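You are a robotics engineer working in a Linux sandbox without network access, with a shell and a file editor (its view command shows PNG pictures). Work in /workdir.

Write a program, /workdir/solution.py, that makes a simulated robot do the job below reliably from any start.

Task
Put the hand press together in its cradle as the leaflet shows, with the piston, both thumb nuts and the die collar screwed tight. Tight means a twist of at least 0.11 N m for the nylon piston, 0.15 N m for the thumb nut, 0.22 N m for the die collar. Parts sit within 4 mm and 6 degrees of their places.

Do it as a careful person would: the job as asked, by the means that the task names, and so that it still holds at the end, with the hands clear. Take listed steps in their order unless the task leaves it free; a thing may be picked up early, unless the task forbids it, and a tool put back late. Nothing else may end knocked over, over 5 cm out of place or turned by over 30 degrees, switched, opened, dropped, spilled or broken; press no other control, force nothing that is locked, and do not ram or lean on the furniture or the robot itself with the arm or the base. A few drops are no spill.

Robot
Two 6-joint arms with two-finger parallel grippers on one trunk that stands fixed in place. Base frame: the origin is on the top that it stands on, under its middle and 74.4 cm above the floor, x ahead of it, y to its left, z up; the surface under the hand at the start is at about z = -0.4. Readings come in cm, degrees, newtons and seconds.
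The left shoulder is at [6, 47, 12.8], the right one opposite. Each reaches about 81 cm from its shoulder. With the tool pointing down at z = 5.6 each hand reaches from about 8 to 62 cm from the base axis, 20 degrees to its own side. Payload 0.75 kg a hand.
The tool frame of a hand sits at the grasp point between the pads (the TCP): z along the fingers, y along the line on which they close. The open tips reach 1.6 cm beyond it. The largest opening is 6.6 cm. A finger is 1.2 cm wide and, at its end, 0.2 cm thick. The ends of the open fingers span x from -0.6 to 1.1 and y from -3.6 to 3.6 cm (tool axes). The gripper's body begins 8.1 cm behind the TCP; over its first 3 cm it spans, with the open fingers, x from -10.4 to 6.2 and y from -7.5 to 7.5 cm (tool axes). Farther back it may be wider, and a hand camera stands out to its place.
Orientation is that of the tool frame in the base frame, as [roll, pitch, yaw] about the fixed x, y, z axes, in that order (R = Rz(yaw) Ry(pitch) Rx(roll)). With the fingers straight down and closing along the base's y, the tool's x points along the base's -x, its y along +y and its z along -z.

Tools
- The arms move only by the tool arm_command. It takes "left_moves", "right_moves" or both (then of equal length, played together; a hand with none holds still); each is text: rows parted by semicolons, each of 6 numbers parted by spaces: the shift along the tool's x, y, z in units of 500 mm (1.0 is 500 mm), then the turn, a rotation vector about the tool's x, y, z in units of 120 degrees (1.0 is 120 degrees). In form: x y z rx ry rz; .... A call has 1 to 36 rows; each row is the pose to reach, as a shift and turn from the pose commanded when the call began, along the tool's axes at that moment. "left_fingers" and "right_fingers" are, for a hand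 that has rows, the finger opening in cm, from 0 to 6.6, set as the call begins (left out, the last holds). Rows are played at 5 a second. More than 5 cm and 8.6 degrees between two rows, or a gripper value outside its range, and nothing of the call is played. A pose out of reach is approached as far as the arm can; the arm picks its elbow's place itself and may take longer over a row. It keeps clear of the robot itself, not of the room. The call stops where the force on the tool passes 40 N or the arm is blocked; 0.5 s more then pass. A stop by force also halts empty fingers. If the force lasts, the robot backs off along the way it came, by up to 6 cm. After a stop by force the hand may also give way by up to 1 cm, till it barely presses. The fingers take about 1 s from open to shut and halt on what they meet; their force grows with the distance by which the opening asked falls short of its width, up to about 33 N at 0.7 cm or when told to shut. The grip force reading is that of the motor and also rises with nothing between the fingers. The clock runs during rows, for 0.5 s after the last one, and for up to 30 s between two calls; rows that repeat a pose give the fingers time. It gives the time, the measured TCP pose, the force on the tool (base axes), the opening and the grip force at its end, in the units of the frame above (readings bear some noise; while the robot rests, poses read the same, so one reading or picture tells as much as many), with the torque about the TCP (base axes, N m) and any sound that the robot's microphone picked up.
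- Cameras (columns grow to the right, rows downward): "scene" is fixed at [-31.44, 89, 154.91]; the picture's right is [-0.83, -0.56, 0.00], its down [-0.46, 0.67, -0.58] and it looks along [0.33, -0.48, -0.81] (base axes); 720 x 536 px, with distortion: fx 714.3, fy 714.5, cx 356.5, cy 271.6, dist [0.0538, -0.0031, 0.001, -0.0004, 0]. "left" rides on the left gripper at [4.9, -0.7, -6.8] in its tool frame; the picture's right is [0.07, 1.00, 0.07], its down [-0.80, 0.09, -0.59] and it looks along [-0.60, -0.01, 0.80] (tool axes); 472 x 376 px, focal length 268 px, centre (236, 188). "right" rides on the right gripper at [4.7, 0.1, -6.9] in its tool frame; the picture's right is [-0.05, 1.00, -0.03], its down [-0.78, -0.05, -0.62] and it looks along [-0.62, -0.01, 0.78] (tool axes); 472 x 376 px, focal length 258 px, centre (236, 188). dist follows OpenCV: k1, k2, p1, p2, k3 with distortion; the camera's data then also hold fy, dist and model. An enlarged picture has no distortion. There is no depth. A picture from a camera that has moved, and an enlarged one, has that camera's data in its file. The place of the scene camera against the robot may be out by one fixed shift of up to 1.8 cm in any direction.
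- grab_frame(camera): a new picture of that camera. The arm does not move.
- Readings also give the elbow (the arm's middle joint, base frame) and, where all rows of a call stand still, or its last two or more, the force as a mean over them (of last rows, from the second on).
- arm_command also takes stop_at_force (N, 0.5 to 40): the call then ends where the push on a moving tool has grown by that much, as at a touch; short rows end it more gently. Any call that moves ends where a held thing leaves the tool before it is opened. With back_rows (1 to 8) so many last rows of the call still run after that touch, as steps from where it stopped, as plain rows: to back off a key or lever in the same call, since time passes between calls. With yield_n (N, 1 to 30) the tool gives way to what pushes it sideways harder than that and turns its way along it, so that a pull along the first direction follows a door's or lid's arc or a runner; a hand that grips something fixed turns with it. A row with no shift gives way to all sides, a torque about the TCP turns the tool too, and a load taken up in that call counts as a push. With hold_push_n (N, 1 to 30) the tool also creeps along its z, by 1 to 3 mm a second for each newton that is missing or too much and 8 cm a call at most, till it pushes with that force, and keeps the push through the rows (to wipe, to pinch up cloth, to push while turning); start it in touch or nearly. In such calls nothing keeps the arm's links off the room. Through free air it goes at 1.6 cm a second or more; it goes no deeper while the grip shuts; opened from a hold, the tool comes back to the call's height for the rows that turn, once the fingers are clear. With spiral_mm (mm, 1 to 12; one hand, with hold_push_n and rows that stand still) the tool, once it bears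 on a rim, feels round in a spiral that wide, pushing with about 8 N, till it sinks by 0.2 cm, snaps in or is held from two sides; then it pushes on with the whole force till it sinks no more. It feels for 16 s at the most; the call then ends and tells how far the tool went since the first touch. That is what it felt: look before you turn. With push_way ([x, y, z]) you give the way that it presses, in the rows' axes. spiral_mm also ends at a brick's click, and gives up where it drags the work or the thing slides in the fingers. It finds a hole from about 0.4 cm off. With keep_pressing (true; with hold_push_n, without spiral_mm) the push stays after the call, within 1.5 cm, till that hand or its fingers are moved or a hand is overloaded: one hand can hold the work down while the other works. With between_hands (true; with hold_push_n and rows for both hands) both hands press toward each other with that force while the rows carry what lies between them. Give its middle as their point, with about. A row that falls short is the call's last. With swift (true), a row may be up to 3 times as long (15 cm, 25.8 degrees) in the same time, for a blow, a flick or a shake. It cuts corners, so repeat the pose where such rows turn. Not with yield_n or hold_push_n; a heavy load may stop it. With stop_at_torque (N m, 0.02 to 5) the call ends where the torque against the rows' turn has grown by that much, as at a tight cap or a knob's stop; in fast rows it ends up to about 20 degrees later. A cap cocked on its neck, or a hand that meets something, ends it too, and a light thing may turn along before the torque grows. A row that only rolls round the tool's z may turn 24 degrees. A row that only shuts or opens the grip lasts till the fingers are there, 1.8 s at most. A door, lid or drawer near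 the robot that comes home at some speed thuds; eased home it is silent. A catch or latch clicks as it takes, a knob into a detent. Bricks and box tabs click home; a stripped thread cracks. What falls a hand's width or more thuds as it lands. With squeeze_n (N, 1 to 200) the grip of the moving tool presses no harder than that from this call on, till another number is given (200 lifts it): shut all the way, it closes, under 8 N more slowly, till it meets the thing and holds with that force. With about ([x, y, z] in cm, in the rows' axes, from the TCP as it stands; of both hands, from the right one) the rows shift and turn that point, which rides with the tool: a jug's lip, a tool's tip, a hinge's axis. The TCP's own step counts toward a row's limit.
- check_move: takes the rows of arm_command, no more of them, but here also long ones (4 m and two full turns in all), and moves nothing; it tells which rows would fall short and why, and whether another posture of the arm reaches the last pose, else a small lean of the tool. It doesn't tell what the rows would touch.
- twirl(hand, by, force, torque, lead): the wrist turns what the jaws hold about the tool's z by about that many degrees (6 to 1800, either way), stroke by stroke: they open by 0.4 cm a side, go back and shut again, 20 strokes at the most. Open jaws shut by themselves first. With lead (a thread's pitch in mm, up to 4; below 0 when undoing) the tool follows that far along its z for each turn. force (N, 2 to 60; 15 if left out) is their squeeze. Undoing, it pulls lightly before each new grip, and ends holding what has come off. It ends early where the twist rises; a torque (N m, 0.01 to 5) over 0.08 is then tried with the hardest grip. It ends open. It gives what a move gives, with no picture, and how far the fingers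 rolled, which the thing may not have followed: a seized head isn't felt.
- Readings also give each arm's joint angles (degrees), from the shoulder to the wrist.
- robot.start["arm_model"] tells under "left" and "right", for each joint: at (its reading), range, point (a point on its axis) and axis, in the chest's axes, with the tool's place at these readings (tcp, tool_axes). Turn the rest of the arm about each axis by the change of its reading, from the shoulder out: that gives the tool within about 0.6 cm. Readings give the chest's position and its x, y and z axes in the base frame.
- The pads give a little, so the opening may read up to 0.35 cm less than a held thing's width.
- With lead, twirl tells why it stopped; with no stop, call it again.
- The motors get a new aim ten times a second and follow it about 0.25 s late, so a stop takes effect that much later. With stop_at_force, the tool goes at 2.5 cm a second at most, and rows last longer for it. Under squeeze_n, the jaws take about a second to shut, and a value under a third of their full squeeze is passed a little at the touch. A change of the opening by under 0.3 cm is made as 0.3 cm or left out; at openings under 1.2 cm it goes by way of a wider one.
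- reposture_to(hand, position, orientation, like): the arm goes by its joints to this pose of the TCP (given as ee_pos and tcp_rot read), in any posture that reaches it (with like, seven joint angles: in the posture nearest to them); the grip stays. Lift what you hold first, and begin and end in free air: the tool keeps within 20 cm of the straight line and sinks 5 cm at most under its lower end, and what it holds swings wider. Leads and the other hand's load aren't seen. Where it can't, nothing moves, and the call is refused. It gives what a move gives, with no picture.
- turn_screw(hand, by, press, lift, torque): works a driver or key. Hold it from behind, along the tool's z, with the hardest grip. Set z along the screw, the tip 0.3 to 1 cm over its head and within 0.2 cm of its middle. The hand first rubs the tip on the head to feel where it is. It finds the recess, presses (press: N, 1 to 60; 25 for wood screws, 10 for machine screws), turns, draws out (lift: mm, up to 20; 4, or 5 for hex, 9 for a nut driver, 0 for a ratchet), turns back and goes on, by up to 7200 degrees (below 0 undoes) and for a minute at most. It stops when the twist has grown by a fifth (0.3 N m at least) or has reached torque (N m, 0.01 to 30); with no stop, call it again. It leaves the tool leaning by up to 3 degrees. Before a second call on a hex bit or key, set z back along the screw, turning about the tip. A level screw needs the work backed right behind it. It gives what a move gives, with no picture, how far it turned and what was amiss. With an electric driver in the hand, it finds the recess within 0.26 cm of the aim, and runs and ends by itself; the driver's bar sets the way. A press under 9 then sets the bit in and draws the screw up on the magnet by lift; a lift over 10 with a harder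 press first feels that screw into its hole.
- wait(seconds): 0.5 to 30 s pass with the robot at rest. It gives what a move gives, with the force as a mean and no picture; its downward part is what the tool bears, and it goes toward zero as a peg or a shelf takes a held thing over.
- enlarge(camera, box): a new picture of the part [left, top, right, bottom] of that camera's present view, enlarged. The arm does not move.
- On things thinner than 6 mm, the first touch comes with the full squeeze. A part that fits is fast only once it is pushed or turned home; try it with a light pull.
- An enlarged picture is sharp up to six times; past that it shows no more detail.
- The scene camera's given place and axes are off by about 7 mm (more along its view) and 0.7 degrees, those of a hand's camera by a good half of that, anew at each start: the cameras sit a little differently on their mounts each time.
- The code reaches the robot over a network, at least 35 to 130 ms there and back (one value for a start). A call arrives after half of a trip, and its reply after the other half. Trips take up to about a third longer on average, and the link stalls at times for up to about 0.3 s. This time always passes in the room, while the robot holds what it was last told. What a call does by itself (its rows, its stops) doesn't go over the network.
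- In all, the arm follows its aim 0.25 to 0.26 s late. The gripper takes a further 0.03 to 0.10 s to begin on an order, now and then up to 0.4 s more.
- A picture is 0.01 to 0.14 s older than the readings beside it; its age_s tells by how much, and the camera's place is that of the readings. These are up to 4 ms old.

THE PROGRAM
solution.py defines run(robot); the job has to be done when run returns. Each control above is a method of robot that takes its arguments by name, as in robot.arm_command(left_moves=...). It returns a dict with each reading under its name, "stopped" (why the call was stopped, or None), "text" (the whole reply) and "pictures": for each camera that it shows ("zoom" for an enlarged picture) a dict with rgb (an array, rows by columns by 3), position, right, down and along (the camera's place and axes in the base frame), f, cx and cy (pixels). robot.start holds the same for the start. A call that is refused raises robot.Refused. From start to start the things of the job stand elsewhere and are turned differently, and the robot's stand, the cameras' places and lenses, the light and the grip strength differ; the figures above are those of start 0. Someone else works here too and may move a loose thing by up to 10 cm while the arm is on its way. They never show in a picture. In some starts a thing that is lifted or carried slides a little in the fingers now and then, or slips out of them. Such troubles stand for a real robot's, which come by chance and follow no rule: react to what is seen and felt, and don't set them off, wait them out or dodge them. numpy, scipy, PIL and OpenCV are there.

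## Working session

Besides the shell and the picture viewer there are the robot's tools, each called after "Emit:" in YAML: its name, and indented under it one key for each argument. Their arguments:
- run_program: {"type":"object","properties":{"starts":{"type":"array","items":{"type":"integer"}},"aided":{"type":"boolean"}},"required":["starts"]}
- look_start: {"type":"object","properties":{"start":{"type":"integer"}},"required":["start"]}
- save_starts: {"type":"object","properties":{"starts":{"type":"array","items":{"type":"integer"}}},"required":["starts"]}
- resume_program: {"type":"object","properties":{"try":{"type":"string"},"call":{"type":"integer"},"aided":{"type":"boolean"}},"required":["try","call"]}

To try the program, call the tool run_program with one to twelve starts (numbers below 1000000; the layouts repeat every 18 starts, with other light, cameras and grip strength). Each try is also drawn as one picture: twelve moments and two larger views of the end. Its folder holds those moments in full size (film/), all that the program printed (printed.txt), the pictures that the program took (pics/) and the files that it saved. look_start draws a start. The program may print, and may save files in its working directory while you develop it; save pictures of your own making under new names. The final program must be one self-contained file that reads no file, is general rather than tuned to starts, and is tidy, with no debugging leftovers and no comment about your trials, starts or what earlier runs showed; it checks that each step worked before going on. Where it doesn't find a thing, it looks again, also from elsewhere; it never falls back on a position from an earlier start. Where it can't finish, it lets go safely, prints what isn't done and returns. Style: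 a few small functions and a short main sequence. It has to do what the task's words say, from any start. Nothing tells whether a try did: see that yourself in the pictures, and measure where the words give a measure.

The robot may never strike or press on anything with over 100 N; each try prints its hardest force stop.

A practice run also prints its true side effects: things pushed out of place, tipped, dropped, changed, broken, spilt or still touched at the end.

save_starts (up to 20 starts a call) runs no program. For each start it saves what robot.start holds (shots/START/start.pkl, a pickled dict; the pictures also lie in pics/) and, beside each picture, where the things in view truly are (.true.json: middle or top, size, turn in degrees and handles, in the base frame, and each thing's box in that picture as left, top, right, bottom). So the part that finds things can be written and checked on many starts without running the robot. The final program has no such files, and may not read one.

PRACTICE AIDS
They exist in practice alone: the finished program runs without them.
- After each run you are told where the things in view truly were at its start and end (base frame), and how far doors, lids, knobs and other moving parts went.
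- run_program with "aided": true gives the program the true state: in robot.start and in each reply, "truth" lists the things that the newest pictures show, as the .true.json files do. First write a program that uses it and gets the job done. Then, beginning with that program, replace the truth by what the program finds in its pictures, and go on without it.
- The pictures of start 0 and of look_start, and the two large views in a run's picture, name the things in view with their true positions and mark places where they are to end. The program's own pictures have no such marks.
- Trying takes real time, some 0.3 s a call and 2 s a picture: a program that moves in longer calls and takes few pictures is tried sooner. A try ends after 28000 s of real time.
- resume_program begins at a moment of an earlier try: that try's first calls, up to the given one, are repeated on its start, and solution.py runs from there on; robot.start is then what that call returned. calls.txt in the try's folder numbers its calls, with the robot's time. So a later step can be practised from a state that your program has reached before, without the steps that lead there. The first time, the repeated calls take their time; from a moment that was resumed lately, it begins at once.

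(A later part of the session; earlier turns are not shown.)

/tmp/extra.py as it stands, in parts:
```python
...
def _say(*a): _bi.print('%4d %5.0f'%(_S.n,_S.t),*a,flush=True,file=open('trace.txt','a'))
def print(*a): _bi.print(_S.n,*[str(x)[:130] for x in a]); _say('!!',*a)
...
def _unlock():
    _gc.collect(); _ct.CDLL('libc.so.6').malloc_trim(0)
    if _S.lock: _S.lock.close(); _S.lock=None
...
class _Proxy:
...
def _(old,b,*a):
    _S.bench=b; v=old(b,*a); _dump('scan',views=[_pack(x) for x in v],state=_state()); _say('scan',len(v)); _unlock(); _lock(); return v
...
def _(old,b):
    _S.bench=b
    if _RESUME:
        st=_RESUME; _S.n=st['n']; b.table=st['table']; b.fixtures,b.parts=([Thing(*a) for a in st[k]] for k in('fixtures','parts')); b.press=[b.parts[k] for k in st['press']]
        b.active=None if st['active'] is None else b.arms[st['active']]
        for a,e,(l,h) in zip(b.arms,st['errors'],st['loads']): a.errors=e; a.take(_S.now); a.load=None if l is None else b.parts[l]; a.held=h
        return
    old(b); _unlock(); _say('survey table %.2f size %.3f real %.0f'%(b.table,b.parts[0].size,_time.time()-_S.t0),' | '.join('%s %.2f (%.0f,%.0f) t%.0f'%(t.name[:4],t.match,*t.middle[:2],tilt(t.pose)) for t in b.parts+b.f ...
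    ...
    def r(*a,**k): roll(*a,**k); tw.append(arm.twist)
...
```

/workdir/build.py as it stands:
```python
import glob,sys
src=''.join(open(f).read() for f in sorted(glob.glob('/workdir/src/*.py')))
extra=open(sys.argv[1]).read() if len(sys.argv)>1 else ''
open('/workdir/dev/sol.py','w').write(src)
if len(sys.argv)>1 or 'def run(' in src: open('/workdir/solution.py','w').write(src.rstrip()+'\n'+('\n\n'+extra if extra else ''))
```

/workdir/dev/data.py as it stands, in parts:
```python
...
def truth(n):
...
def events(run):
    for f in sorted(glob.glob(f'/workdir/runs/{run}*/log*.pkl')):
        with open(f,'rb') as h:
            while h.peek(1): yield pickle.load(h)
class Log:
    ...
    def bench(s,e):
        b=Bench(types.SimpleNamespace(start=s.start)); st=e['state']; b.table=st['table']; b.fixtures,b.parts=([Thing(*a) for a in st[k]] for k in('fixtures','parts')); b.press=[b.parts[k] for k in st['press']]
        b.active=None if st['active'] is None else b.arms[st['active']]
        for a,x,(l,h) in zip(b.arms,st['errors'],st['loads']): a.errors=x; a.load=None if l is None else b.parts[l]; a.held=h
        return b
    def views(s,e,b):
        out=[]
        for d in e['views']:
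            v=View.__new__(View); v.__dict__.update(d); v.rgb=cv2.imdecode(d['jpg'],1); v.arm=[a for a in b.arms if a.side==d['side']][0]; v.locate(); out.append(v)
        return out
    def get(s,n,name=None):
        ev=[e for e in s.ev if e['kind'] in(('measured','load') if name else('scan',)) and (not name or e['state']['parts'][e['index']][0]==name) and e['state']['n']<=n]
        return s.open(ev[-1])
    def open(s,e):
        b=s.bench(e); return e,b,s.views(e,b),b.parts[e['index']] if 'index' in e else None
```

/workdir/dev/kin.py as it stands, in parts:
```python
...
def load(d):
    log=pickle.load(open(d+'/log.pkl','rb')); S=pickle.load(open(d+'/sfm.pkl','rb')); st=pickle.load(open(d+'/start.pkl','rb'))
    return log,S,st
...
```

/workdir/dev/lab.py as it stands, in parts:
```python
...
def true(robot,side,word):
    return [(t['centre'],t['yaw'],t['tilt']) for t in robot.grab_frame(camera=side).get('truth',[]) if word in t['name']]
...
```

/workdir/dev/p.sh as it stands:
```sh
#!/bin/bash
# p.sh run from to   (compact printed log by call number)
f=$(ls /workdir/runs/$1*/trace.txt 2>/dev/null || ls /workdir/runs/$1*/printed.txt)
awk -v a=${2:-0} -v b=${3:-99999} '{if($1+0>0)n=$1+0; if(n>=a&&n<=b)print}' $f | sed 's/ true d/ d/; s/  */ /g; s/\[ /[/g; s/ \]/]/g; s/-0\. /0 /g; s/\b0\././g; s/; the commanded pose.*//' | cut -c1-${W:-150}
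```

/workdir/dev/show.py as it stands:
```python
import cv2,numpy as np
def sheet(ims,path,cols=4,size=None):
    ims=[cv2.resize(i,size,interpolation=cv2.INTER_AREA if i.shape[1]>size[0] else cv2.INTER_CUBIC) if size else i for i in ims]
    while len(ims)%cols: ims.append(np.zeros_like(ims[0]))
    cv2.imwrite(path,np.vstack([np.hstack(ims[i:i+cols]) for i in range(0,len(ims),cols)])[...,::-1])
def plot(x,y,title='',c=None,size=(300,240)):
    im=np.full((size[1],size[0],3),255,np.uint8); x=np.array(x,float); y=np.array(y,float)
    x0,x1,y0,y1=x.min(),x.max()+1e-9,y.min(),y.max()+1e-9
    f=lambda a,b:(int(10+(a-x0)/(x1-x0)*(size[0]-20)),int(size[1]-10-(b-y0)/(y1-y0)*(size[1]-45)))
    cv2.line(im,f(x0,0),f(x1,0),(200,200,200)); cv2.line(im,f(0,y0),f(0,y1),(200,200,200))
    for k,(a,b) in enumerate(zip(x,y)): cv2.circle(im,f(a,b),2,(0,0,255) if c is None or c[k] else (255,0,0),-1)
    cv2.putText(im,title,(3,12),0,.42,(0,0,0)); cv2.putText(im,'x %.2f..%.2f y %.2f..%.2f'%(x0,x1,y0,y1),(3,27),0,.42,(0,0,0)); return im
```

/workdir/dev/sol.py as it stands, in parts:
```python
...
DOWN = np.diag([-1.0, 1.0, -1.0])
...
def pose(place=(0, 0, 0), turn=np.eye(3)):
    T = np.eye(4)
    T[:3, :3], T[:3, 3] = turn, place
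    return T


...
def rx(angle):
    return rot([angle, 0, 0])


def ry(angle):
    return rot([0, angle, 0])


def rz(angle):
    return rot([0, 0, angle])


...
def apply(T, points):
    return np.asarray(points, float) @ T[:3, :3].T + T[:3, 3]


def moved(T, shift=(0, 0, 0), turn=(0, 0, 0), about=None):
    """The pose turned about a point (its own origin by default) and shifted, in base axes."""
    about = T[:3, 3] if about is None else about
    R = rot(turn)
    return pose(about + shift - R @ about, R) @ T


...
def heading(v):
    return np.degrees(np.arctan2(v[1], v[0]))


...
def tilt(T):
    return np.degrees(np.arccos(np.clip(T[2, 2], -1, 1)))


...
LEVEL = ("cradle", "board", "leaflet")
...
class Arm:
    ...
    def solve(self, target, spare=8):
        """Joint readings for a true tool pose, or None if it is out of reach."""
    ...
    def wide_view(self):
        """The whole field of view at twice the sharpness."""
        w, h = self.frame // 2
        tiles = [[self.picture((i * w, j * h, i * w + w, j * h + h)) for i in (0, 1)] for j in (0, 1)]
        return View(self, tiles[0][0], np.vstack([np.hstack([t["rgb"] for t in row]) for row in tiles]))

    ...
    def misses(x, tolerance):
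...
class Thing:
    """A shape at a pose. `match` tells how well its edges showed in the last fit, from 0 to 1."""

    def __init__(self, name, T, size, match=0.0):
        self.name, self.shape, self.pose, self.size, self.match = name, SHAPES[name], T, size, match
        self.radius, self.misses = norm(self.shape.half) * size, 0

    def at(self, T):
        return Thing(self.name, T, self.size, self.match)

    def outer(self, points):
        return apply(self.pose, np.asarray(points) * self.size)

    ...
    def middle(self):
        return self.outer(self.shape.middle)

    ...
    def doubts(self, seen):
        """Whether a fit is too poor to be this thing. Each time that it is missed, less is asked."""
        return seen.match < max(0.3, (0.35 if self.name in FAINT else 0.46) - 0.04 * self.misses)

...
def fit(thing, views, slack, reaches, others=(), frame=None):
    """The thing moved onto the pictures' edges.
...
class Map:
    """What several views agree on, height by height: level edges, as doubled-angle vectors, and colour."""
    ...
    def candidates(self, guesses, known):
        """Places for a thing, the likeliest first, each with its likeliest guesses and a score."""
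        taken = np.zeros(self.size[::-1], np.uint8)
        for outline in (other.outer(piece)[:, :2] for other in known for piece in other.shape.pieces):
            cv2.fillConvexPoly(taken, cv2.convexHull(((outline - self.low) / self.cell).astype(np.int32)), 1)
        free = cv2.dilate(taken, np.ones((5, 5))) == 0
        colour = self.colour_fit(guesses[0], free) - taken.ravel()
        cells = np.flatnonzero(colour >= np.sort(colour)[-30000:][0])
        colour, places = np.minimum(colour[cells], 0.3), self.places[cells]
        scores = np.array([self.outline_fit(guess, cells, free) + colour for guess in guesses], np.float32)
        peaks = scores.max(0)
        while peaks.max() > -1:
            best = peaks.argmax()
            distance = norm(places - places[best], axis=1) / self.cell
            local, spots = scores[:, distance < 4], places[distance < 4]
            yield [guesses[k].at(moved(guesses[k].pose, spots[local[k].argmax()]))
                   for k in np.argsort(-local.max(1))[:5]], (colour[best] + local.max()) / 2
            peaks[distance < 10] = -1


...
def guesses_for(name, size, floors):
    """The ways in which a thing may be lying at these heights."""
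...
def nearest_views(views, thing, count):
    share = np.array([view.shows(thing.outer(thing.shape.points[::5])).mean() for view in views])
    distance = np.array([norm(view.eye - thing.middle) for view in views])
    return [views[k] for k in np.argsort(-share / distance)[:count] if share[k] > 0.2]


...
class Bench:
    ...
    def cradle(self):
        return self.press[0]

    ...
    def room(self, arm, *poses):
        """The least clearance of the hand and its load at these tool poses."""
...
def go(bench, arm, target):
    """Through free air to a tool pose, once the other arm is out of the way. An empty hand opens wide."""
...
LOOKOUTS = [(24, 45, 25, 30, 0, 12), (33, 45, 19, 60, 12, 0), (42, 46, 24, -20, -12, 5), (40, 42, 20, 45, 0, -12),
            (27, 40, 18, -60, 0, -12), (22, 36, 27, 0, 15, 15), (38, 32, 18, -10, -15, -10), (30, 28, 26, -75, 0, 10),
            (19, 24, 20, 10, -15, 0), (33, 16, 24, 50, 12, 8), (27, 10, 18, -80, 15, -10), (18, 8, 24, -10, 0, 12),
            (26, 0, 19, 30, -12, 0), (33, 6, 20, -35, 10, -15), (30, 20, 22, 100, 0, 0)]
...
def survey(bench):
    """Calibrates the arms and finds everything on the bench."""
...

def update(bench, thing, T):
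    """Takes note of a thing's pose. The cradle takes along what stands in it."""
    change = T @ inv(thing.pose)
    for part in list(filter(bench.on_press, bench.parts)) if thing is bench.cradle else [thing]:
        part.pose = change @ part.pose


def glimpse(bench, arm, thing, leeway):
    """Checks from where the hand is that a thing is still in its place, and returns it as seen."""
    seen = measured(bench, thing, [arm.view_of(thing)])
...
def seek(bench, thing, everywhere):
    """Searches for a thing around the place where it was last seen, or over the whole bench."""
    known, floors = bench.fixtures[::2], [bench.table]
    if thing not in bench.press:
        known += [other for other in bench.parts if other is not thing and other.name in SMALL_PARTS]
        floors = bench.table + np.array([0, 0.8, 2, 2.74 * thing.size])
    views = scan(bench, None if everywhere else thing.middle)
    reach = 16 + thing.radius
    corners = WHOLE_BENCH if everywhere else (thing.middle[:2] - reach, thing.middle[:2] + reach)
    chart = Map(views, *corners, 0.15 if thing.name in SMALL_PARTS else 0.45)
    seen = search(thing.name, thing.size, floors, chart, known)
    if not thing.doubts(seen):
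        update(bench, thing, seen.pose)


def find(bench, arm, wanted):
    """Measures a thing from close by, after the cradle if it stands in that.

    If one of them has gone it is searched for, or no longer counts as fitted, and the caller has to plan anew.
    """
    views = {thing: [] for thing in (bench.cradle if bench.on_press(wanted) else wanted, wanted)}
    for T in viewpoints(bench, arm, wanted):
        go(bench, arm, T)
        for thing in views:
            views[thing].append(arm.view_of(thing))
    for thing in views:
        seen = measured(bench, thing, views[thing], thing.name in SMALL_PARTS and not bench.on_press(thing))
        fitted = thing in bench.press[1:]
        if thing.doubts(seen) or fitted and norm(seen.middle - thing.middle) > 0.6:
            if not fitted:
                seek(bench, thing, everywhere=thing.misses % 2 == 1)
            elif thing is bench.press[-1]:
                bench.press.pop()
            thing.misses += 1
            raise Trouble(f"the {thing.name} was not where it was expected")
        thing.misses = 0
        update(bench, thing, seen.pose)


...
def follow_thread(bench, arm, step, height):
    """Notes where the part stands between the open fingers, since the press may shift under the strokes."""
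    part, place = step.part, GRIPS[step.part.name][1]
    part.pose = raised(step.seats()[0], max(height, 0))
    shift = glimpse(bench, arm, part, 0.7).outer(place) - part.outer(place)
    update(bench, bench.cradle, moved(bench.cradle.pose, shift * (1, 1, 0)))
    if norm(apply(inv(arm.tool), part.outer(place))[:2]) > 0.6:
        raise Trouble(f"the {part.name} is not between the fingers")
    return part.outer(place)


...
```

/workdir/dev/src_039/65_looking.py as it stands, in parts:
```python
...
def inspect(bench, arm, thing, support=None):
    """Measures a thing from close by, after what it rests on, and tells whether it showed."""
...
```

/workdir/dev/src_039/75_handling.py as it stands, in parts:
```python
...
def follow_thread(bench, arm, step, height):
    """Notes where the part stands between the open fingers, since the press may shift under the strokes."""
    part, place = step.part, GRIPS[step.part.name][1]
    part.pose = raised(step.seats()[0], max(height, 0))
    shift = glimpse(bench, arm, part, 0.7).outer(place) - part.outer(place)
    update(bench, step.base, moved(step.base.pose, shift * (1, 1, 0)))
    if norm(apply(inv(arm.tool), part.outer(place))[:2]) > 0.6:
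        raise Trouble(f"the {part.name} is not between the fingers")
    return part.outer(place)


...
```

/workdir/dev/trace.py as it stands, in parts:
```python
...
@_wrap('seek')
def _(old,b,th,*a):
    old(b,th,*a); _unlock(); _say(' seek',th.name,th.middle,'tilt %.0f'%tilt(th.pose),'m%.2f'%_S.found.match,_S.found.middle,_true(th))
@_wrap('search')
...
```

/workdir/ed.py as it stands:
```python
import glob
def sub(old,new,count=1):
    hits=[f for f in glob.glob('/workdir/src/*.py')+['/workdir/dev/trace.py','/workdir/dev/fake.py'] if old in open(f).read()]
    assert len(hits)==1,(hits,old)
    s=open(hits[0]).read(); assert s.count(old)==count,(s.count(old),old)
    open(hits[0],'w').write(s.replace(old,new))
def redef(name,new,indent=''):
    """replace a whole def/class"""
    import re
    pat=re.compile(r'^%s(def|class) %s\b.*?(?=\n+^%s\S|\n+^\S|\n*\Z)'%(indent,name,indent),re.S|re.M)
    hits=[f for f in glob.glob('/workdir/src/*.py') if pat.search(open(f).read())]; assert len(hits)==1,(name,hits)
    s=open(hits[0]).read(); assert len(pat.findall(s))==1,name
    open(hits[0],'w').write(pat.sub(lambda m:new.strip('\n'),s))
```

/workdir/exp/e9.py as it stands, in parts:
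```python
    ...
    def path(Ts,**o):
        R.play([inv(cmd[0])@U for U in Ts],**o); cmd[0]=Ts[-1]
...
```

```bash
cd /workdir && python3 - <<'E'
from ed import *
sub("""def _(old,b,th,*a):
    old(b,th,*a); _unlock(); _say(' seek'""","""def _(old,b,th,*a,**k):
    old(b,th,*a,**k); _unlock(); _say(' seek'""")
E
cat dev/data.py dev/t_survey.py dev/t_rank.py dev/t_die.py; ls runs | tail -40; df -h /workdir | tail -1
```

```text
import sys,glob,pickle,types,os,time
sys.path.insert(0,'/workdir/dev')
from sol import *
from show import sheet
np.set_printoptions(precision=2,suppress=True,linewidth=220)
NAMES={'pale press bar':'pale bar','dark press bar':'dark bar','brass barrel':'barrel','steel die':'die','nylon piston':'piston','thumb nut':'nut','die collar':'collar','press cradle':'cradle'}
def truth(n):
    import json
    out=[]
    for k in (n%18,n%18+18):
      for c in ('scene','right','left'):
        for t in json.load(open(f'/workdir/shots/{k}/pics/000_{c}.true.json'))['things']:
            if not any(o['name']==t['name'] and norm(np.subtract(o['centre'],t['centre']))<.5 for o in out): out.append(t)
    for t in out: t['kind']=NAMES.get(t['name'])
    return out
def survey(n,cal=True):
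    st,log=pickle.load(open(glob.glob(f'/workdir/runs/00[78]_start{n}/log.pkl')[0],'rb'))
    rb=types.SimpleNamespace(start=st); arms={s:Arm(rb,s) for s in('right','left')}; views=[]; z=None
    if cal:
        x,z=pickle.load(open(f'/workdir/dev/cal/{n}.pkl','rb'))
        for s in arms: arms[s].errors=x[s]
    for k,p in enumerate(log):
        if n<117 and k==0: continue
        a=arms[p['side']]; a.joints=p['q']; a.opening=p['opening']; views.append(View(a,p,p['rgb']))
    return arms,views,z
def true_things(n,dz=0):
    out=[]; tr=truth(n); s=[t['size'][0]/31.2 for t in tr if t['kind']=='cradle'][0]
    for t in tr:
        if t['kind']: out.append((t,s))
    return out
def draw(view,things,k=1,col=(0,255,255),im=None,occl=True):
    if im is None: im=cv2.resize(view.rgb,None,fx=k,fy=k,interpolation=cv2.INTER_CUBIC)
    for th in things:
        P=th.edges(view,[o for o in things if o is not th] if occl else [])[0]
        for u in view.project(P): cv2.circle(im,tuple(int(a) for a in ((u+.5)*k-.5)*16),16,col,-1,cv2.LINE_AA,4)
    return im
def crop(view,things,size=240,pad=1.3):
    th=things[0]; u=view.project(th.outer(th.shape.corners)); c=(u.min(0)+u.max(0))/2; h=(u.max(0)-u.min(0)).max()/2*pad; k=size/2/h
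    M=np.array([[k,0,size/2-k*c[0]],[0,k,size/2-k*c[1]]]); im=cv2.warpAffine(view.rgb,M,(size,size),flags=cv2.INTER_CUBIC)
    for t in things:
        for p in view.project(t.edges(view,[o for o in things if o is not t])[0]): cv2.circle(im,tuple(int(a) for a in (M@np.r_[p,1])*16),14,(0,255,255),-1,cv2.LINE_AA,4)
    return im
def load_views(run,n):
    st=pickle.load(open(f'/workdir/dev/cal/start{n}.pkl','rb')); x,z=pickle.load(open(f'/workdir/dev/cal/{n}.pkl','rb'))
    arms={s:Arm(types.SimpleNamespace(start=st),s) for s in x}
    for s in x: arms[s].errors=x[s]
    out=[]
    for d in pickle.load(open(f'/workdir/runs/{run}_start{n}/views.pkl','rb')):
        v=View.__new__(View); v.__dict__.update(d); v.arm=arms[d['side']]; v.locate(); out.append(v)
    return arms,out,z,{a[0]:Thing(*a) for a in pickle.load(open(f'/workdir/dev/cal/things{n}.pkl','rb'))}
def v6(T): return np.r_[T[:3,3],rotvec(T)]
def events(run):
    for f in sorted(glob.glob(f'/workdir/runs/{run}*/log*.pkl')):
        with open(f,'rb') as h:
            while h.peek(1): yield pickle.load(h)
class Log:
    def __init__(s,run):
        s.ev=list(events(run)); s.start=s.ev[0]['start']; s.run=run
    def bench(s,e):
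        b=Bench(types.SimpleNamespace(start=s.start)); st=e['state']; b.table=st['table']; b.fixtures,b.parts=([Thing(*a) for a in st[k]] for k in('fixtures','parts')); b.press=[b.parts[k] for k in st['press']]
        b.active=None if st['active'] is None else b.arms[st['active']]
        for a,x,(l,h) in zip(b.arms,st['errors'],st['loads']): a.errors=x; a.load=None if l is None else b.parts[l]; a.held=h
        return b
    def views(s,e,b):
        out=[]
        for d in e['views']:
            v=View.__new__(View); v.__dict__.update(d); v.rgb=cv2.imdecode(d['jpg'],1); v.arm=[a for a in b.arms if a.side==d['side']][0]; v.locate(); out.append(v)
        return out
    def get(s,n,name=None):
        ev=[e for e in s.ev if e['kind'] in(('measured','load') if name else('scan',)) and (not name or e['state']['parts'][e['index']][0]==name) and e['state']['n']<=n]
        return s.open(ev[-1])
    def open(s,e):
        b=s.bench(e); return e,b,s.views(e,b),b.parts[e['index']] if 'index' in e else None
from data import *
import sol,resource
for run in sys.argv[1:]:
    ev=events(run); L=Log.__new__(Log); L.start=next(ev)['start']; e=next(x for x in ev if x['kind']=='scan'); b=L.bench(e); views=L.views(e,b)
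    sol.scan=lambda b:views; sol.park=lambda *a:0; t=time.time(); sol.survey(b)
    print(run,'%.0f s'%(time.time()-t),'rss %.0f'%(resource.getrusage(0).ru_maxrss/1e3),' '.join('%s %.2f t%.0f'%(t.name[:4],t.match,tilt(t.pose)) for t in b.parts+b.fixtures[2:]).replace('0.','.'),flush=True)
from data import *
def case(n):
    if n<130:
        arms,views,z=survey(n); th=[Thing(*a) for a in pickle.load(open(f'/workdir/dev/cal/things{n}.pkl','rb'))]
        parts=[t for t in th if t.name not in('board','leaflet')]; fx={t.name:t for t in th}
    else:
        L=Log('038_start%d'%n); e=[e for e in L.ev if e['kind']=='scan'][0]; b=L.bench([e for e in L.ev if e['kind']=='state'][0]); views=L.views(e,b); z=b.table; parts=b.parts; fx={t.name:t for t in b.fixtures}
    return views,z,parts,fx
if __name__=='__main__':
  for n in map(int,sys.argv[1:]):
    views,z,parts,fx=case(n); c=fx['board'].middle[:2]; chart=Map(views,c-27,c+27,.15); size=parts[0].size; tr=truth(n); out=[]
    for k in range(3,9):
        name=parts[k].name; T=[np.array(t['centre'][:2]) for t in tr if t['kind']==name]
        if not T: T=[parts[k].middle[:2]]
        cs=[(min(norm(gs[0].middle[:2]-t) for t in T)<1.3,s) for gs,s in itertools.islice(chart.candidates(guesses_for(name,size,[z,z+.8]),parts[:k]+[fx['leaflet'],Thing('robot',pose(UP*z),1)]),30)]
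        r=[i for i,c in enumerate(cs) if c[0]]; w=[c[1] for c in cs if not c[0]]
        out.append('%s %s %.2f/%.2f'%(name[:4],r[0] if r else 'X',cs[r[0]][1] if r else 0,w[0]))
    print(n,' | '.join(out).replace('0.','.'),flush=True)
from data import *
ims=[]
for run,yaw in(('040_start188',140),('039_start170',140)):
    L=Log(run); e=[e for e in L.ev if e['kind']=='scan'][0]; st=[e for e in L.ev if e['kind']=='state'][0]; b=L.bench(st); views=L.views(e,b)
    s=b.parts[0].size; d=np.array([-.2,-.1,0]); g=resting('die',s,np.eye(3),b.table); g.pose=moved(g.pose,np.r_[44.8,-14.1,.3]+d)
    vs=nearest_views(views,g,5); slack=[0.7, 0.7, 0.5, 12, 12, 10,.001]; reaches=.15*np.array([3, 2.5, 2, 1.3, 1, 0.7])
    R=sorted([fit(x.at(moved(x.pose,g.middle*(1,1,0))),vs,slack,reaches) for x in guesses_for('die',s,[b.table])],key=lambda r:-r.match)
    for r in R[:4]: print(run,r.match,r.middle,tilt(r.pose),heading(r.pose[:3,2]))
    r=fit(R[0],vs,slack,reaches,b.fixtures[-1:]); print('with board',r.match,[round(norm(v.eye-g.middle)) for v in vs])
    ims+=[crop(v,[R[0]],200,2) for v in vs]
    w=b.parts[-1]
    if norm(w.middle-g.middle)>3: ims+=[crop(v,[w],200,2) for v in nearest_views(views,w,5)]
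sheet(ims,'/tmp/a.png',5)
031_start126
031_start130
031_start136
032_start0
032_start1
033_start16
034_start130
035_start130
036_start130
037_start130
038_start144
038_start145
038_start146
038_start152
038_start154
038_start160
039_start165
039_start166
039_start167
039_start168
039_start169
039_start170
039_start171
039_start174
039_start175
039_start176
039_start177
039_start179
040_start180
040_start181
040_start182
040_start183
040_start184
040_start188
040_start189
040_start190
040_start191
040_start193
040_start195
040_start196
/dev/vda        252G  9.2G   72G  12% /
```

```bash
cd /workdir && python3 build.py && cat > dev/t_die2.py <<'E'
from data import *
for run in sys.argv[1:]:
    L=Log(run); e=[e for e in L.ev if e['kind']=='scan'][0]; st=[e for e in L.ev if e['kind']=='state'][0]; b=L.bench(st); views=L.views(e,b)
    s=b.parts[0].size; c=b.fixtures[-1].middle[:2]; chart=Map(views,c-27,c+27,.15)
    slack=[0.7, 0.7, 0.5, 12, 12, 10,.001]; reaches=.15*np.array([3, 2.5, 2, 1.3, 1, 0.7])
    print(run,b.parts[-1].middle,b.fixtures[-1].middle)
    for count,(gs,score) in zip(range(30),chart.candidates(guesses_for('die',s,[b.table,b.table+.8]),b.parts[:-1]+b.fixtures[::2])):
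        vs=nearest_views(views,gs[0],5); R=[fit(g,vs,slack,reaches) for g in gs]
        if max(r.match for r in R)>.33 or norm(gs[0].middle[:2]-(44.6,-14.2))<2: print(count,'%.2f'%score,gs[0].middle,len(vs),[round(norm(v.eye-gs[0].middle)) for v in vs],['%.2f/%.0f'%(r.match,tilt(r.pose)) for r in R])
E
cd dev; python3 t_die2.py 040_start188 039_start170 038_start152
```

```text
040_start188 [  8.54 -36.04   1.1 ] [ 34.26 -21.85   0.94]
0 0.45 [  8.91 -35.8    1.28] 1 [45] ['0.42/53', '0.29/113', '0.52/50', '0.46/54', '0.30/118']
1 0.44 [ 43.86 -14.35   0.87] 5 [30, 30, 33, 38, 33] ['0.30/10', '0.35/97', '0.30/10', '0.28/72', '0.29/16']
6 0.41 [  9.66 -37.45   1.05] 2 [46, 35] ['0.23/27', '0.23/38', '0.26/10', '0.23/11', '0.35/47']
9 0.38 [46.71  3.35  1.28] 5 [31, 34, 35, 36, 36] ['0.23/96', '0.22/83', '0.35/46', '0.30/49', '0.23/94']
11 0.40 [ 43.86 -15.4    1.94] 5 [30, 29, 32, 38, 39] ['0.27/63', '0.28/102', '0.28/76', '0.26/55', '0.27/74']
16 0.41 [  8.16 -36.55   1.14] 1 [46] ['0.47/55', '0.33/55', '0.32/42', '0.52/50', '0.22/19']
17 0.27 [46.41 -0.4   2.08] 5 [31, 32, 35, 36, 43] ['0.26/119', '0.31/57', '0.23/86', '0.23/93', '0.35/49']
25 0.21 [46.86 -1.45  2.08] 5 [31, 32, 35, 36, 34] ['0.29/76', '0.30/103', '0.20/67', '0.20/112', '0.45/42']
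28 0.21 [ 16.11 -43.45   1.28] 5 [32, 35, 43, 47, 63] ['0.25/80', '0.24/100', '0.35/65', '0.32/66', '0.24/43']
039_start170 [  7.46 -36.1    0.77] [ 34.28 -21.81   0.8 ]
0 0.47 [  9.08 -35.61   1.1 ] 2 [44, 77] ['0.28/63', '0.28/117', '0.37/49', '0.32/55', '0.20/111']
3 0.37 [ 44.18 -14.31   0.69] 5 [30, 30, 33, 37, 36] ['0.39/15', '0.43/16', '0.44/17', '0.23/78', '0.44/20']
8 0.41 [46.43  4.14  1.1 ] 5 [30, 32, 35, 35, 44] ['0.19/102', '0.19/77', '0.34/45', '0.23/48', '0.25/44']
15 0.43 [  8.03 -36.21   0.96] 2 [45, 77] ['0.33/61', '0.42/49', '0.31/52', '0.34/44', '0.33/53']
26 0.36 [ 43.13 -14.61   1.49] 5 [28, 28, 32, 36, 38] ['0.28/8', '0.27/13', '0.24/48', '0.26/48', '0.27/54']
038_start152 [ 35.34 -17.94   0.86] [ 34.27 -21.88   0.96]
1 0.43 [ 44.17 -15.13   1.98] 5 [30, 32, 37, 37, 38] ['0.32/73', '0.33/99', '0.33/81', '0.30/43', '0.30/29']
3 0.42 [  9.07 -36.43   1.18] 1 [45] ['0.43/54', '0.39/55', '0.27/79', '0.28/100', '0.33/45']
4 0.42 [ 10.72 -36.88   1.18] 2 [44, 41] ['0.35/46', '0.34/53', '0.33/56', '0.38/49', '0.26/8']
9 0.40 [ 43.72 -13.93   1.9 ] 5 [29, 29, 32, 36, 36] ['0.31/74', '0.32/80', '0.29/17', '0.31/77', '0.30/7']
13 0.27 [46.57 -1.48  2.12] 5 [31, 33, 35, 44, 45] ['0.28/69', '0.28/113', '0.21/76', '0.20/108', '0.39/42']
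17 0.23 [ 46.57 -10.18   2.12] 5 [30, 31, 37, 37, 41] ['0.27/107', '0.27/73', '0.19/65', '0.21/102', '0.36/41']
22 0.27 [46.42  2.72  1.32] 5 [32, 33, 34, 35, 37] ['0.22/84', '0.22/95', '0.33/47', '0.41/44', '0.29/44']
26 0.17 [46.42 -8.83  2.12] 5 [30, 31, 36, 36, 40] ['0.27/73', '0.28/107', '0.21/74', '0.20/104', '0.37/49']
```

```bash
cd /workdir && cat > dev/t_die3.py <<'E'
from data import *
import sol,inspect,textwrap
src=textwrap.dedent(inspect.getsource(Map.candidates))
for run in sys.argv[1:]:
    L=Log(run); e=[e for e in L.ev if e['kind']=='scan'][0]; st=[e for e in L.ev if e['kind']=='state'][0]; b=L.bench(st); views=L.views(e,b)
    s=b.parts[0].size; c=b.fixtures[-1].middle[:2]; chart=Map(views,c-27,c+27,.15)
    slack=[0.7, 0.7, 0.5, 12, 12, 10,.001]; reaches=.15*np.array([3, 2.5, 2, 1.3, 1, 0.7])
    for rad in (4,8):
      exec(src.replace('distance < 4','distance < %d'%rad).replace('[:5]','[:99]'),sol.__dict__)
      for count,(gs,score) in zip(range(12),sol.candidates(chart,guesses_for('die',s,[b.table,b.table+.8]),b.parts[:-1]+b.fixtures[::2])):
        if norm(gs[0].middle[:2]-(44.6,-14.2))>2: continue
        t=time.time(); vs=nearest_views(views,gs[0],5); R=[fit(g,vs,slack,reaches) for g in gs]
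        print(run,rad,count,'%.2f'%score,gs[0].middle,'%.1fs'%(time.time()-t),[(int(k),'%.2f/%.0f'%(R[k].match,tilt(R[k].pose)),'%.1f'%norm(R[k].middle[:2]-(44.6,-14.2))) for k in np.argsort([-r.match for r in R])[:6]])
E
cd dev; python3 t_die3.py 040_start188 039_start170 038_start152; cd ..; W=170 dev/p.sh 039_start170 | grep -n -A40 "===== die" | head -70
```

```text
040_start188 4 1 0.44 [ 43.86 -14.35   0.87] 2.7s [(84, '0.52/40', '0.1'), (81, '0.50/43', '0.1'), (28, '0.40/21', '0.1'), (20, '0.40/17', '0.1'), (23, '0.40/17', '0.1'), (53, '0.40/29', '0.1')]
040_start188 4 11 0.40 [ 43.86 -15.4    1.94] 2.6s [(56, '0.40/52', '1.2'), (32, '0.35/35', '1.4'), (58, '0.34/34', '1.3'), (65, '0.34/54', '1.7'), (41, '0.34/36', '1.3'), (42, '0.34/35', '1.3')]
040_start188 8 1 0.44 [ 43.86 -14.35   0.87] 2.6s [(30, '0.40/21', '0.1'), (23, '0.40/17', '0.1'), (25, '0.40/17', '0.1'), (57, '0.40/29', '0.1'), (42, '0.39/18', '0.1'), (58, '0.39/29', '0.1')]
040_start188 8 11 0.41 [ 44.31 -15.1    2.08] 2.7s [(49, '0.41/22', '0.1'), (44, '0.40/22', '0.1'), (69, '0.40/52', '1.2'), (21, '0.37/29', '0.2'), (43, '0.37/31', '0.3'), (51, '0.36/41', '0.3')]
039_start170 4 3 0.37 [ 44.18 -14.31   0.69] 2.6s [(44, '0.50/25', '0.0'), (49, '0.50/25', '0.0'), (43, '0.50/26', '0.0'), (23, '0.50/25', '0.0'), (20, '0.49/25', '0.0'), (13, '0.46/18', '0.0')]
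039_start170 8 3 0.37 [ 44.18 -14.31   0.69] 2.6s [(49, '0.50/25', '0.0'), (54, '0.50/25', '0.0'), (48, '0.50/26', '0.0'), (28, '0.50/25', '0.0'), (23, '0.49/25', '0.0'), (18, '0.46/18', '0.0')]
038_start152 4 1 0.43 [ 44.17 -15.13   1.98] 2.6s [(13, '0.38/27', '0.2'), (83, '0.37/49', '0.2'), (75, '0.37/53', '1.3'), (52, '0.36/53', '1.2'), (93, '0.36/95', '0.7'), (73, '0.36/44', '1.2')]
038_start152 4 9 0.40 [ 43.72 -13.93   1.9 ] 2.6s [(83, '0.44/47', '0.4'), (43, '0.43/24', '0.1'), (65, '0.43/24', '0.1'), (55, '0.42/27', '0.2'), (14, '0.40/26', '0.3'), (95, '0.39/64', '0.2')]
038_start152 8 1 0.43 [ 44.17 -15.13   1.98] 2.6s [(24, '0.46/26', '0.1'), (26, '0.45/21', '0.1'), (30, '0.45/22', '0.1'), (42, '0.39/25', '0.5'), (29, '0.38/24', '0.4'), (41, '0.37/30', '0.2')]
038_start152 8 9 0.41 [ 43.87 -14.38   1.1 ] 2.6s [(24, '0.46/26', '0.1'), (62, '0.46/22', '0.1'), (36, '0.45/21', '0.1'), (26, '0.45/21', '0.1'), (31, '0.45/22', '0.1'), (71, '0.41/22', '0.2')]
```

```bash
cd /workdir && ls runs/039_start170; W=170 dev/p.sh 039_start170 | grep -v stroke | tail -40; cat runs/039_start170/printed.txt | tail
```

```text
calls.txt
film
film.png
log0.pkl
log1.pkl
pics
printed.txt
solution.py
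trace.txt
2042 2614 begun nut [.08 -.07 .4] tilt 1.9 yaw 3.0
2046 2623 home 0 [.01 .01 -.02] [-.2 -.1 .1] elbow 71
2057 2636 sink 3.78 True [. -.1 -3.79] push 3
2076 2660 tighten .23 [-.02 . .03 .05 .06 .04 -.13 .05 .19 .25 .38]
2099 2674 see l dark bar 3 m0.69 at [24.95 7.73 7.6] moved [-.11 -.05 -.01] tilt 1.5 d[-.1 -.2 -.2] tilt 0 yaw 93.0
2099 2674 see l nut 3 m0.59 at [25.33 2.84 8.9] moved [.09 .07 .38] tilt 1.7 d[-.1 -.2 -.2] tilt 0 yaw 79.0
2099 2674 finish nut False [.05 -.08 .38] tilt 1.7 yaw .4
2099 2674 attempt
2119 2684 see l dark bar 3 m0.68 at [24.95 7.72 7.61] moved [0 -.01 .01] tilt 1.3 d[-.1 -.2 -.2] tilt 0 yaw 93.0
2119 2684 see l nut 3 m0.63 at [25.32 2.84 8.91] moved [.01 .01 .] tilt 1.6 d[-.1 -.2 -.2] tilt 0 yaw 79.0
2119 2684 begun nut [.06 -.1 .38] tilt 1.6 yaw -4.1
2123 2693 home 0 [-.05 -.05 -.01] [-.5 -.2 -.2] elbow 71
2133 2706 sink 3.79 True [.08 -.05 -3.76] push 3
2153 2730 tighten .22 [0 -.02 .03 .01 .08 .07 -.06 .06 .14 .23 .29]
2176 2744 see l dark bar 3 m0.67 at [24.96 7.71 7.57] moved [-.1 -.08 -.04] tilt 1.1 d[0 -.2 -.2] tilt 0 yaw 93.0
2176 2744 see l nut 3 m0.61 at [25.34 2.83 8.88] moved [.09 .08 .39] tilt 1.4 d[-.1 -.2 -.2] tilt 0 yaw 78.0
2176 2744 finish nut False [.07 -.12 .39] tilt 1.4 yaw 6.7
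2176 2744 attempt
2196 2754 see l dark bar 3 m0.68 at [24.95 7.71 7.59] moved [-.01 . .01] tilt 1.2 d[-.1 -.2 -.2] tilt 0 yaw 93.0
2196 2754 see l nut 3 m0.63 at [25.32 2.84 8.87] moved [0 . -.02] tilt 1.6 d[-.1 -.2 -.2] tilt 0 yaw 78.0
2196 2754 begun nut [.06 -.09 .36] tilt 1.6 yaw 6.8
2200 2763 home 0 [.02 -.01 -.16] [-.1 -.1 -.1] elbow 71
2210 2775 sink 3.64 True [-.09 -.08 -3.65] push 4
2232 2801 tighten .31 [-.03 .03 -.01 -.01 .15 .02 .03 .02 .13 .19 .3 .36]
2255 2815 see l dark bar 3 m0.67 at [24.96 7.71 7.61] moved [-.11 -.07 .02] tilt .8 d[0 -.2 -.2] tilt 0 yaw 93.0
2255 2815 see l nut 3 m0.62 at [25.34 2.82 8.91] moved [.11 .07 .37] tilt 1.2 d[-.1 -.2 -.2] tilt 0 yaw 78.0
2255 2815 finish nut False [.05 -.12 .37] tilt 1.2 yaw .2
2255 2815 attempt
2276 2826 see l dark bar 3 m0.68 at [24.95 7.71 7.6] moved [-.01 .01 -.01] tilt 1.1 d[-.1 -.2 -.2] tilt 0 yaw 93.0
2276 2826 see l nut 3 m0.62 at [25.32 2.84 8.92] moved [-.02 .01 .03] tilt 1.2 d[-.1 -.2 -.2] tilt 0 yaw 78.0
2276 2826 begun nut [.06 -.1 .41] tilt 1.2 yaw -2.9
2280 2835 home 0 [.03 -.05 -.01] [-.2 -.1 -.] elbow 71
2291 2848 sink 3.79 True [. .05 -3.9] push 2
2314 2876 tighten .35 [-.01 .01 .04 .01 -.01 .05 .01 .02 .1 .2 .2 .36 .38]
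2337 2889 see l dark bar 3 m0.68 at [24.96 7.74 7.59] moved [-.13 -.04 -.] tilt .6 d[0 -.2 -.2] tilt 0 yaw 93.0
2337 2889 see l nut 3 m0.61 at [25.34 2.84 8.92] moved [.1 .06 .41] tilt 1.3 d[-.1 -.2 -.2] tilt 0 yaw 77.0
2337 2889 finish nut False [.04 -.12 .41] tilt 1.3 yaw 1.3
2337 2889 attempt
2337 2889 !! DEV ABORT
2337 2889 !! end real 3511 cpu 96 rss 437
376 pale bar: the pale bar does not go on
2337 DEV ABORT
2337 end real 3511 cpu 96 rss 437
```

```bash
cd /workdir && python3 - <<'E'
from ed import *
sub("""                   for k in np.argsort(-local.max(1))[:5]], (colour[best] + local.max()) / 2""",
    """                   for k in np.argsort(-local.max(1))[:100]], (colour[best] + local.max()) / 2""")
redef('search','''
def search(name, size, floors, chart, known, misses=()):
    """The best match on the map for a thing, away from the known ones and preferably not where it was missed before."""
    slack = ([1, 1, 0.2, 0.3, 0.3, 3] if name in LEVEL else [0.7, 0.7, 0.5, 12, 12, 10]) + [0.001 if size else 0.05]
    reaches = chart.cell * np.array([3, 2.5, 2, 1.3, 1, 0.7])
    places, found = list(itertools.islice(chart.candidates(guesses_for(name, size, floors), known), 30)), []
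    for count, chosen in [(3, slice(1))] if name in LEVEL else [(3, slice(5)), (30, slice(5)), (6, slice(5, None))]:
        for guesses, score in places[:count]:
            views = nearest_views(chart.views, guesses[0], 5)
            doubt = 0.15 * (max(0, 3 - len(views)) + sum(norm(guesses[0].middle - miss) < 2 for miss in misses))
            found += [(fit(guess, views, slack, reaches), score, doubt) for guess in guesses[chosen]]
        if max(thing.match - doubt for thing, _, doubt in found) > 0.55:
            break
    return max(found, key=lambda f: f[0].match + f[1] - f[2] + 0.04 * f[0].pose[2, 2])[0]
''')
sub("self.radius, self.misses = norm(self.shape.half) * size, 0","self.radius, self.misses = norm(self.shape.half) * size, []")
sub("- 0.04 * self.misses)","- 0.04 * len(self.misses))")
sub("""            if not fitted:
                seek(bench, thing, everywhere=thing.misses % 2 == 1)
            elif thing is bench.press[-1]:
                bench.press.pop()
            thing.misses += 1
""","""            thing.misses.append(thing.middle)
            if not fitted:
                seek(bench, thing, everywhere=len(thing.misses) % 2 == 0)
            elif thing is bench.press[-1]:
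                bench.press.pop()
""")
sub("thing.misses = 0","thing.misses = []")
sub("seen = search(thing.name, thing.size, floors, chart, known)","seen = search(thing.name, thing.size, floors, chart, known, thing.misses)")
sub('''"""A shape at a pose. `match` tells how well its edges showed in the last fit, from 0 to 1."""''','''"""A shape at a pose.

    `match` tells how well its edges showed in the last fit, from 0 to 1; `misses` lists where it was looked for in vain.
    """''')
E
python3 build.py; cat > dev/t_survey.py <<'E'
from data import *
import sol,resource
for run in sys.argv[1:]:
    ev=events(run); L=Log.__new__(Log); L.start=next(ev)['start']; e=next(x for x in ev if x['kind']=='scan'); b=L.bench(e); views=L.views(e,b)
    sol.scan=lambda b:views; sol.park=lambda *a:0; t=time.time(); sol.survey(b); tr=truth(int(run.split('start')[1]))
    def err(t):
        d=[norm(t.middle[:2]-x['centre'][:2]) for x in tr if x['kind']==t.name]
        return '' if not d or min(d)<1.5 else ' WRONG%.0f'%min(d)
    print(run,'%.0f s'%(time.time()-t),'rss %.0f'%(resource.getrusage(0).ru_maxrss/1e3),' '.join('%s %.2f t%.0f%s'%(t.name[:4],t.match,tilt(t.pose),err(t)) for t in b.parts+b.fixtures[2:]).replace('0.','.'),flush=True)
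E
cd dev; export OMP_NUM_THREADS=1; R=($(ls ../runs | grep -E "^0(38|39|40)")); (python3 t_survey.py ${R[@]:0:15} > /tmp/a.txt 2>&1 & python3 t_survey.py ${R[@]:15} > /tmp/b.txt 2>&1; wait); cat /tmp/a.txt /tmp/b.txt
```

```text
Still running in the background as job /tmp/bash_jobs.1000/dffbb27edd4c (pid 10652).
```

```bash
cat /tmp/bash_jobs.1000/dffbb27edd4c/stdout | sed 's/ t0//g; s/rss [0-9]*//' | cut -c1-190; cat /tmp/bash_jobs.1000/dffbb27edd4c/stderr
```

```text
038_start144 50 s  crad .70 dark .81 t1 pale .71 t1 barr .82 t13 pist .84 t96 coll .81 t1 nut .83 t3 nut .78 t3 die .77 t1 leaf .69 t1 boar .72
038_start145 49 s  crad .64 dark .75 t1 pale .77 barr .73 pist .79 t96 coll .73 t19 nut .78 t2 nut .78 t1 die .74 t2 leaf .62 boar .69
038_start146 47 s  crad .62 t1 dark .66 t1 pale .83 barr .74 pist .78 t96 coll .74 t1 nut .76 t4 nut .72 t4 die .68 t2 leaf .75 boar .66
038_start152 64 s  crad .66 dark .67 pale .74 t1 barr .73 pist .70 t95 coll .74 t1 nut .77 t2 nut .68 t1 die .39 t53 leaf .57 t1 boar .67 t1
038_start154 46 s  crad .79 dark .80 t1 pale .74 barr .79 pist .80 t104 coll .83 t1 nut .80 t1 nut .65 t37 die .80 t1 leaf .61 boar .71
038_start160 47 s  crad .63 dark .78 pale .68 t1 barr .77 pist .77 t96 coll .59 nut .67 t4 nut .70 die .65 leaf .74 boar .60
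039_start165 45 s  crad .69 dark .73 pale .78 barr .75 pist .84 t96 coll .79 t15 nut .75 t4 nut .76 t1 die .63 t3 leaf .62 t1 boar .67 t1
039_start166 45 s  crad .72 dark .72 pale .71 t1 barr .75 pist .76 t95 coll .81 t2 nut .74 t2 nut .72 t2 die .68 t1 leaf .63 t2 boar .70
039_start167 46 s  crad .69 dark .74 t1 pale .70 t1 barr .78 pist .72 t105 coll .76 t3 nut .74 t2 nut .74 t2 die .70 t2 leaf .74 boar .56
039_start168 46 s  crad .58 dark .79 pale .85 barr .70 pist .79 t90 coll .75 t3 nut .70 t6 nut .67 t2 die .69 t3 leaf .67 t1 boar .55
039_start169 47 s  crad .72 dark .71 t1 pale .75 t1 barr .72 t6 pist .76 t96 coll .71 t1 nut .71 t4 nut .69 t4 die .66 t2 leaf .69 t1 boar .60
039_start170 66 s  crad .69 dark .75 pale .67 barr .81 t1 pist .76 t95 coll .74 t1 nut .79 t1 nut .79 t2 die .50 t25 leaf .63 t1 boar .74 t1
039_start171 43 s  crad .69 dark .70 pale .67 t1 barr .74 pist .74 t96 coll .78 t2 nut .70 t1 nut .71 t3 die .69 t1 leaf .63 t1 boar .61 t1
039_start174 46 s  crad .54 dark .61 t2 pale .70 t1 barr .77 pist .82 t104 coll .65 t12 nut .80 nut .74 t3 die .65 t5 leaf .66 boar .59
039_start175 43 s  crad .64 dark .72 t1 pale .77 barr .82 pist .83 t96 coll .83 t1 nut .74 t3 nut .80 t3 die .77 leaf .71 boar .54
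039_start176 50 s  crad .64 dark .78 pale .88 barr .75 pist .83 t96 coll .76 t15 nut .69 t2 nut .68 t5 die .74 t2 leaf .61 t1 boar .61
039_start177 46 s  crad .73 dark .76 t1 pale .81 barr .81 pist .78 t96 coll .74 t1 nut .80 t1 nut .75 t1 die .73 leaf .44 t1 boar .69
039_start179 49 s  crad .71 dark .73 t1 pale .83 t1 barr .76 pist .78 t95 coll .77 t1 nut .77 t2 nut .69 t3 die .72 t1 leaf .78 boar .59 t1
040_start180 49 s  crad .72 dark .76 t1 pale .81 t1 barr .76 t13 pist .78 t95 coll .80 t2 nut .76 t1 nut .72 t4 die .67 t2 leaf .79 boar .65
040_start181 46 s  crad .54 dark .63 t1 pale .73 barr .62 pist .70 t96 coll .70 t21 nut .71 t1 nut .70 t4 die .61 t2 leaf .60 boar .51
040_start182 46 s  crad .70 t1 dark .74 pale .80 barr .82 t1 pist .84 t95 coll .81 nut .80 t3 nut .79 t3 die .76 t1 leaf .69 boar .74
040_start183 46 s  crad .65 dark .64 pale .76 barr .79 pist .82 t96 coll .81 t15 nut .78 t3 nut .77 t2 die .65 t1 leaf .72 boar .65
040_start184 47 s  crad .72 dark .71 t1 pale .71 barr .78 pist .79 t95 coll .81 t2 nut .74 t3 nut .72 t2 die .69 t1 leaf .71 t2 boar .65
040_start188 61 s  crad .72 dark .77 pale .81 barr .67 t1 pist .76 t95 coll .74 t1 nut .76 t1 nut .66 t1 die .40 t25 leaf .62 t1 boar .69 t1
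040_start189 46 s  crad .72 dark .80 pale .69 barr .73 t1 pist .81 t96 coll .77 t1 nut .74 t2 nut .72 t2 die .68 t1 leaf .58 t1 boar .67 t1
040_start190 48 s  crad .73 dark .70 t1 pale .76 t1 barr .73 pist .76 t104 coll .80 t3 nut .74 t1 nut .58 t26 die .73 t2 leaf .77 boar .66
040_start191 46 s  crad .62 dark .78 t1 pale .80 t1 barr .68 pist .65 t96 coll .73 nut .73 t2 nut .68 t4 die .65 t2 leaf .70 boar .60
040_start193 47 s  crad .69 dark .79 pale .81 barr .83 pist .80 t96 coll .82 t1 nut .72 t2 nut .75 t5 die .76 leaf .58 t1 boar .68
040_start195 45 s  crad .70 dark .71 pale .70 barr .81 pist .86 t96 coll .81 nut .79 t3 nut .79 t2 die .72 t1 leaf .47 t1 boar .67
040_start196 45 s  crad .78 dark .76 pale .75 barr .82 pist .76 t96 coll .74 t2 nut .77 t1 nut .75 t2 die .79 t1 leaf .65 t1 boar .70
```

```bash
cd /workdir && python3 - <<'E'
from ed import *
sub("""            doubt = 0.15 * (max(0, 3 - len(views)) + sum(norm(guesses[0].middle - miss) < 2 for miss in misses))
            found += [(fit(guess, views, slack, reaches), score, doubt) for guess in guesses[chosen]]
""","""            for thing in (fit(guess, views, slack, reaches) for guess in guesses[chosen]):
                doubts = max(0, 3 - len(views)) + sum(norm(thing.middle - miss) < 1 for miss in misses)
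                found.append((thing, score, 0.15 * doubts))
""")
redef('scan','''
def lookouts(arm, near):
    """The arm's poses for wide views, turned toward a place if one is given."""
    for x, y, z, yaw, roll, pitch in LOOKOUTS:
        place = np.array([x, arm.sign * y, z])
        if near is None:
            yield pose(place, rz(arm.sign * yaw) @ rx(arm.sign * roll) @ ry(pitch) @ DOWN)
        else:
            pitch = np.clip(32 - heading((z + 7, norm((near - place)[:2]) + 5)), -10, 20)
            yield pose(place, rz(heading(near - place)) @ ry(pitch) @ DOWN)


def scan(bench, near=None):
    """Wide views of the whole bench, or a few of one place."""
    stands = [(arm, T) for arm in bench.arms for T in lookouts(arm, near)
              if arm.solve(T, spare=3) is not None and bench.room(arm, T) > 2]
    if near is not None:
        order = np.argsort([norm(T[:3, 3] - near) for _, T in stands])
        stands = [stands[k] for k in sorted(order[:7])]
    views = []
    for arm, T in stands:
        go(bench, arm, T)
        views.append(arm.wide_view())
    return views
''')
redef('update','''
def update(bench, thing, T):
    """Takes note of a thing's pose. The cradle takes along what stands in it, and the fitted parts slide in it as one."""
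    change = T @ inv(thing.pose)
    slide = pose((apply(change, thing.middle) - thing.middle) * (1, 1, 0))
    for part in list(filter(bench.on_press, bench.parts[1:])) if thing in bench.press else []:
        part.pose = (change if thing is bench.cradle else slide) @ part.pose
    thing.pose = T
''')
sub("update(bench, bench.cradle, moved(bench.cradle.pose, shift * (1, 1, 0)))","update(bench, step.base, moved(step.base.pose, shift * (1, 1, 0)))")
E
python3 build.py; python3 - <<'E'
import sys; sys.path.insert(0,'/workdir/dev')
from data import *
print([ (t['name'],t.get('centre'),t.get('size')) for t in truth(16) if not t['kind']])
import json
j=json.load(open('/workdir/shots/16/pics/000_scene.true.json')); print(j.keys())
E
ls runs/040_start196/film | head -20
```

```text
[('ribbed bar board', [32.9, 46.0, 0.6], [29.6, 20.5, 2.0]), ('brass parts board', [28.4, -24.6, 0.7], [22.2, 19.5, 2.2]), ('hand press leaflet', [58.2, -0.5, 12.9], [42.0, 19.3, 26.5])]
dict_keys(['time_s', 'things'])
00_0s.png
01_48s.png
02_84s.png
03_147s.png
04_267s.png
05_375s.png
06_590s.png
07_772s.png
08_954s.png
09_1177s.png
10_1375s.png
11_1684s.png
```

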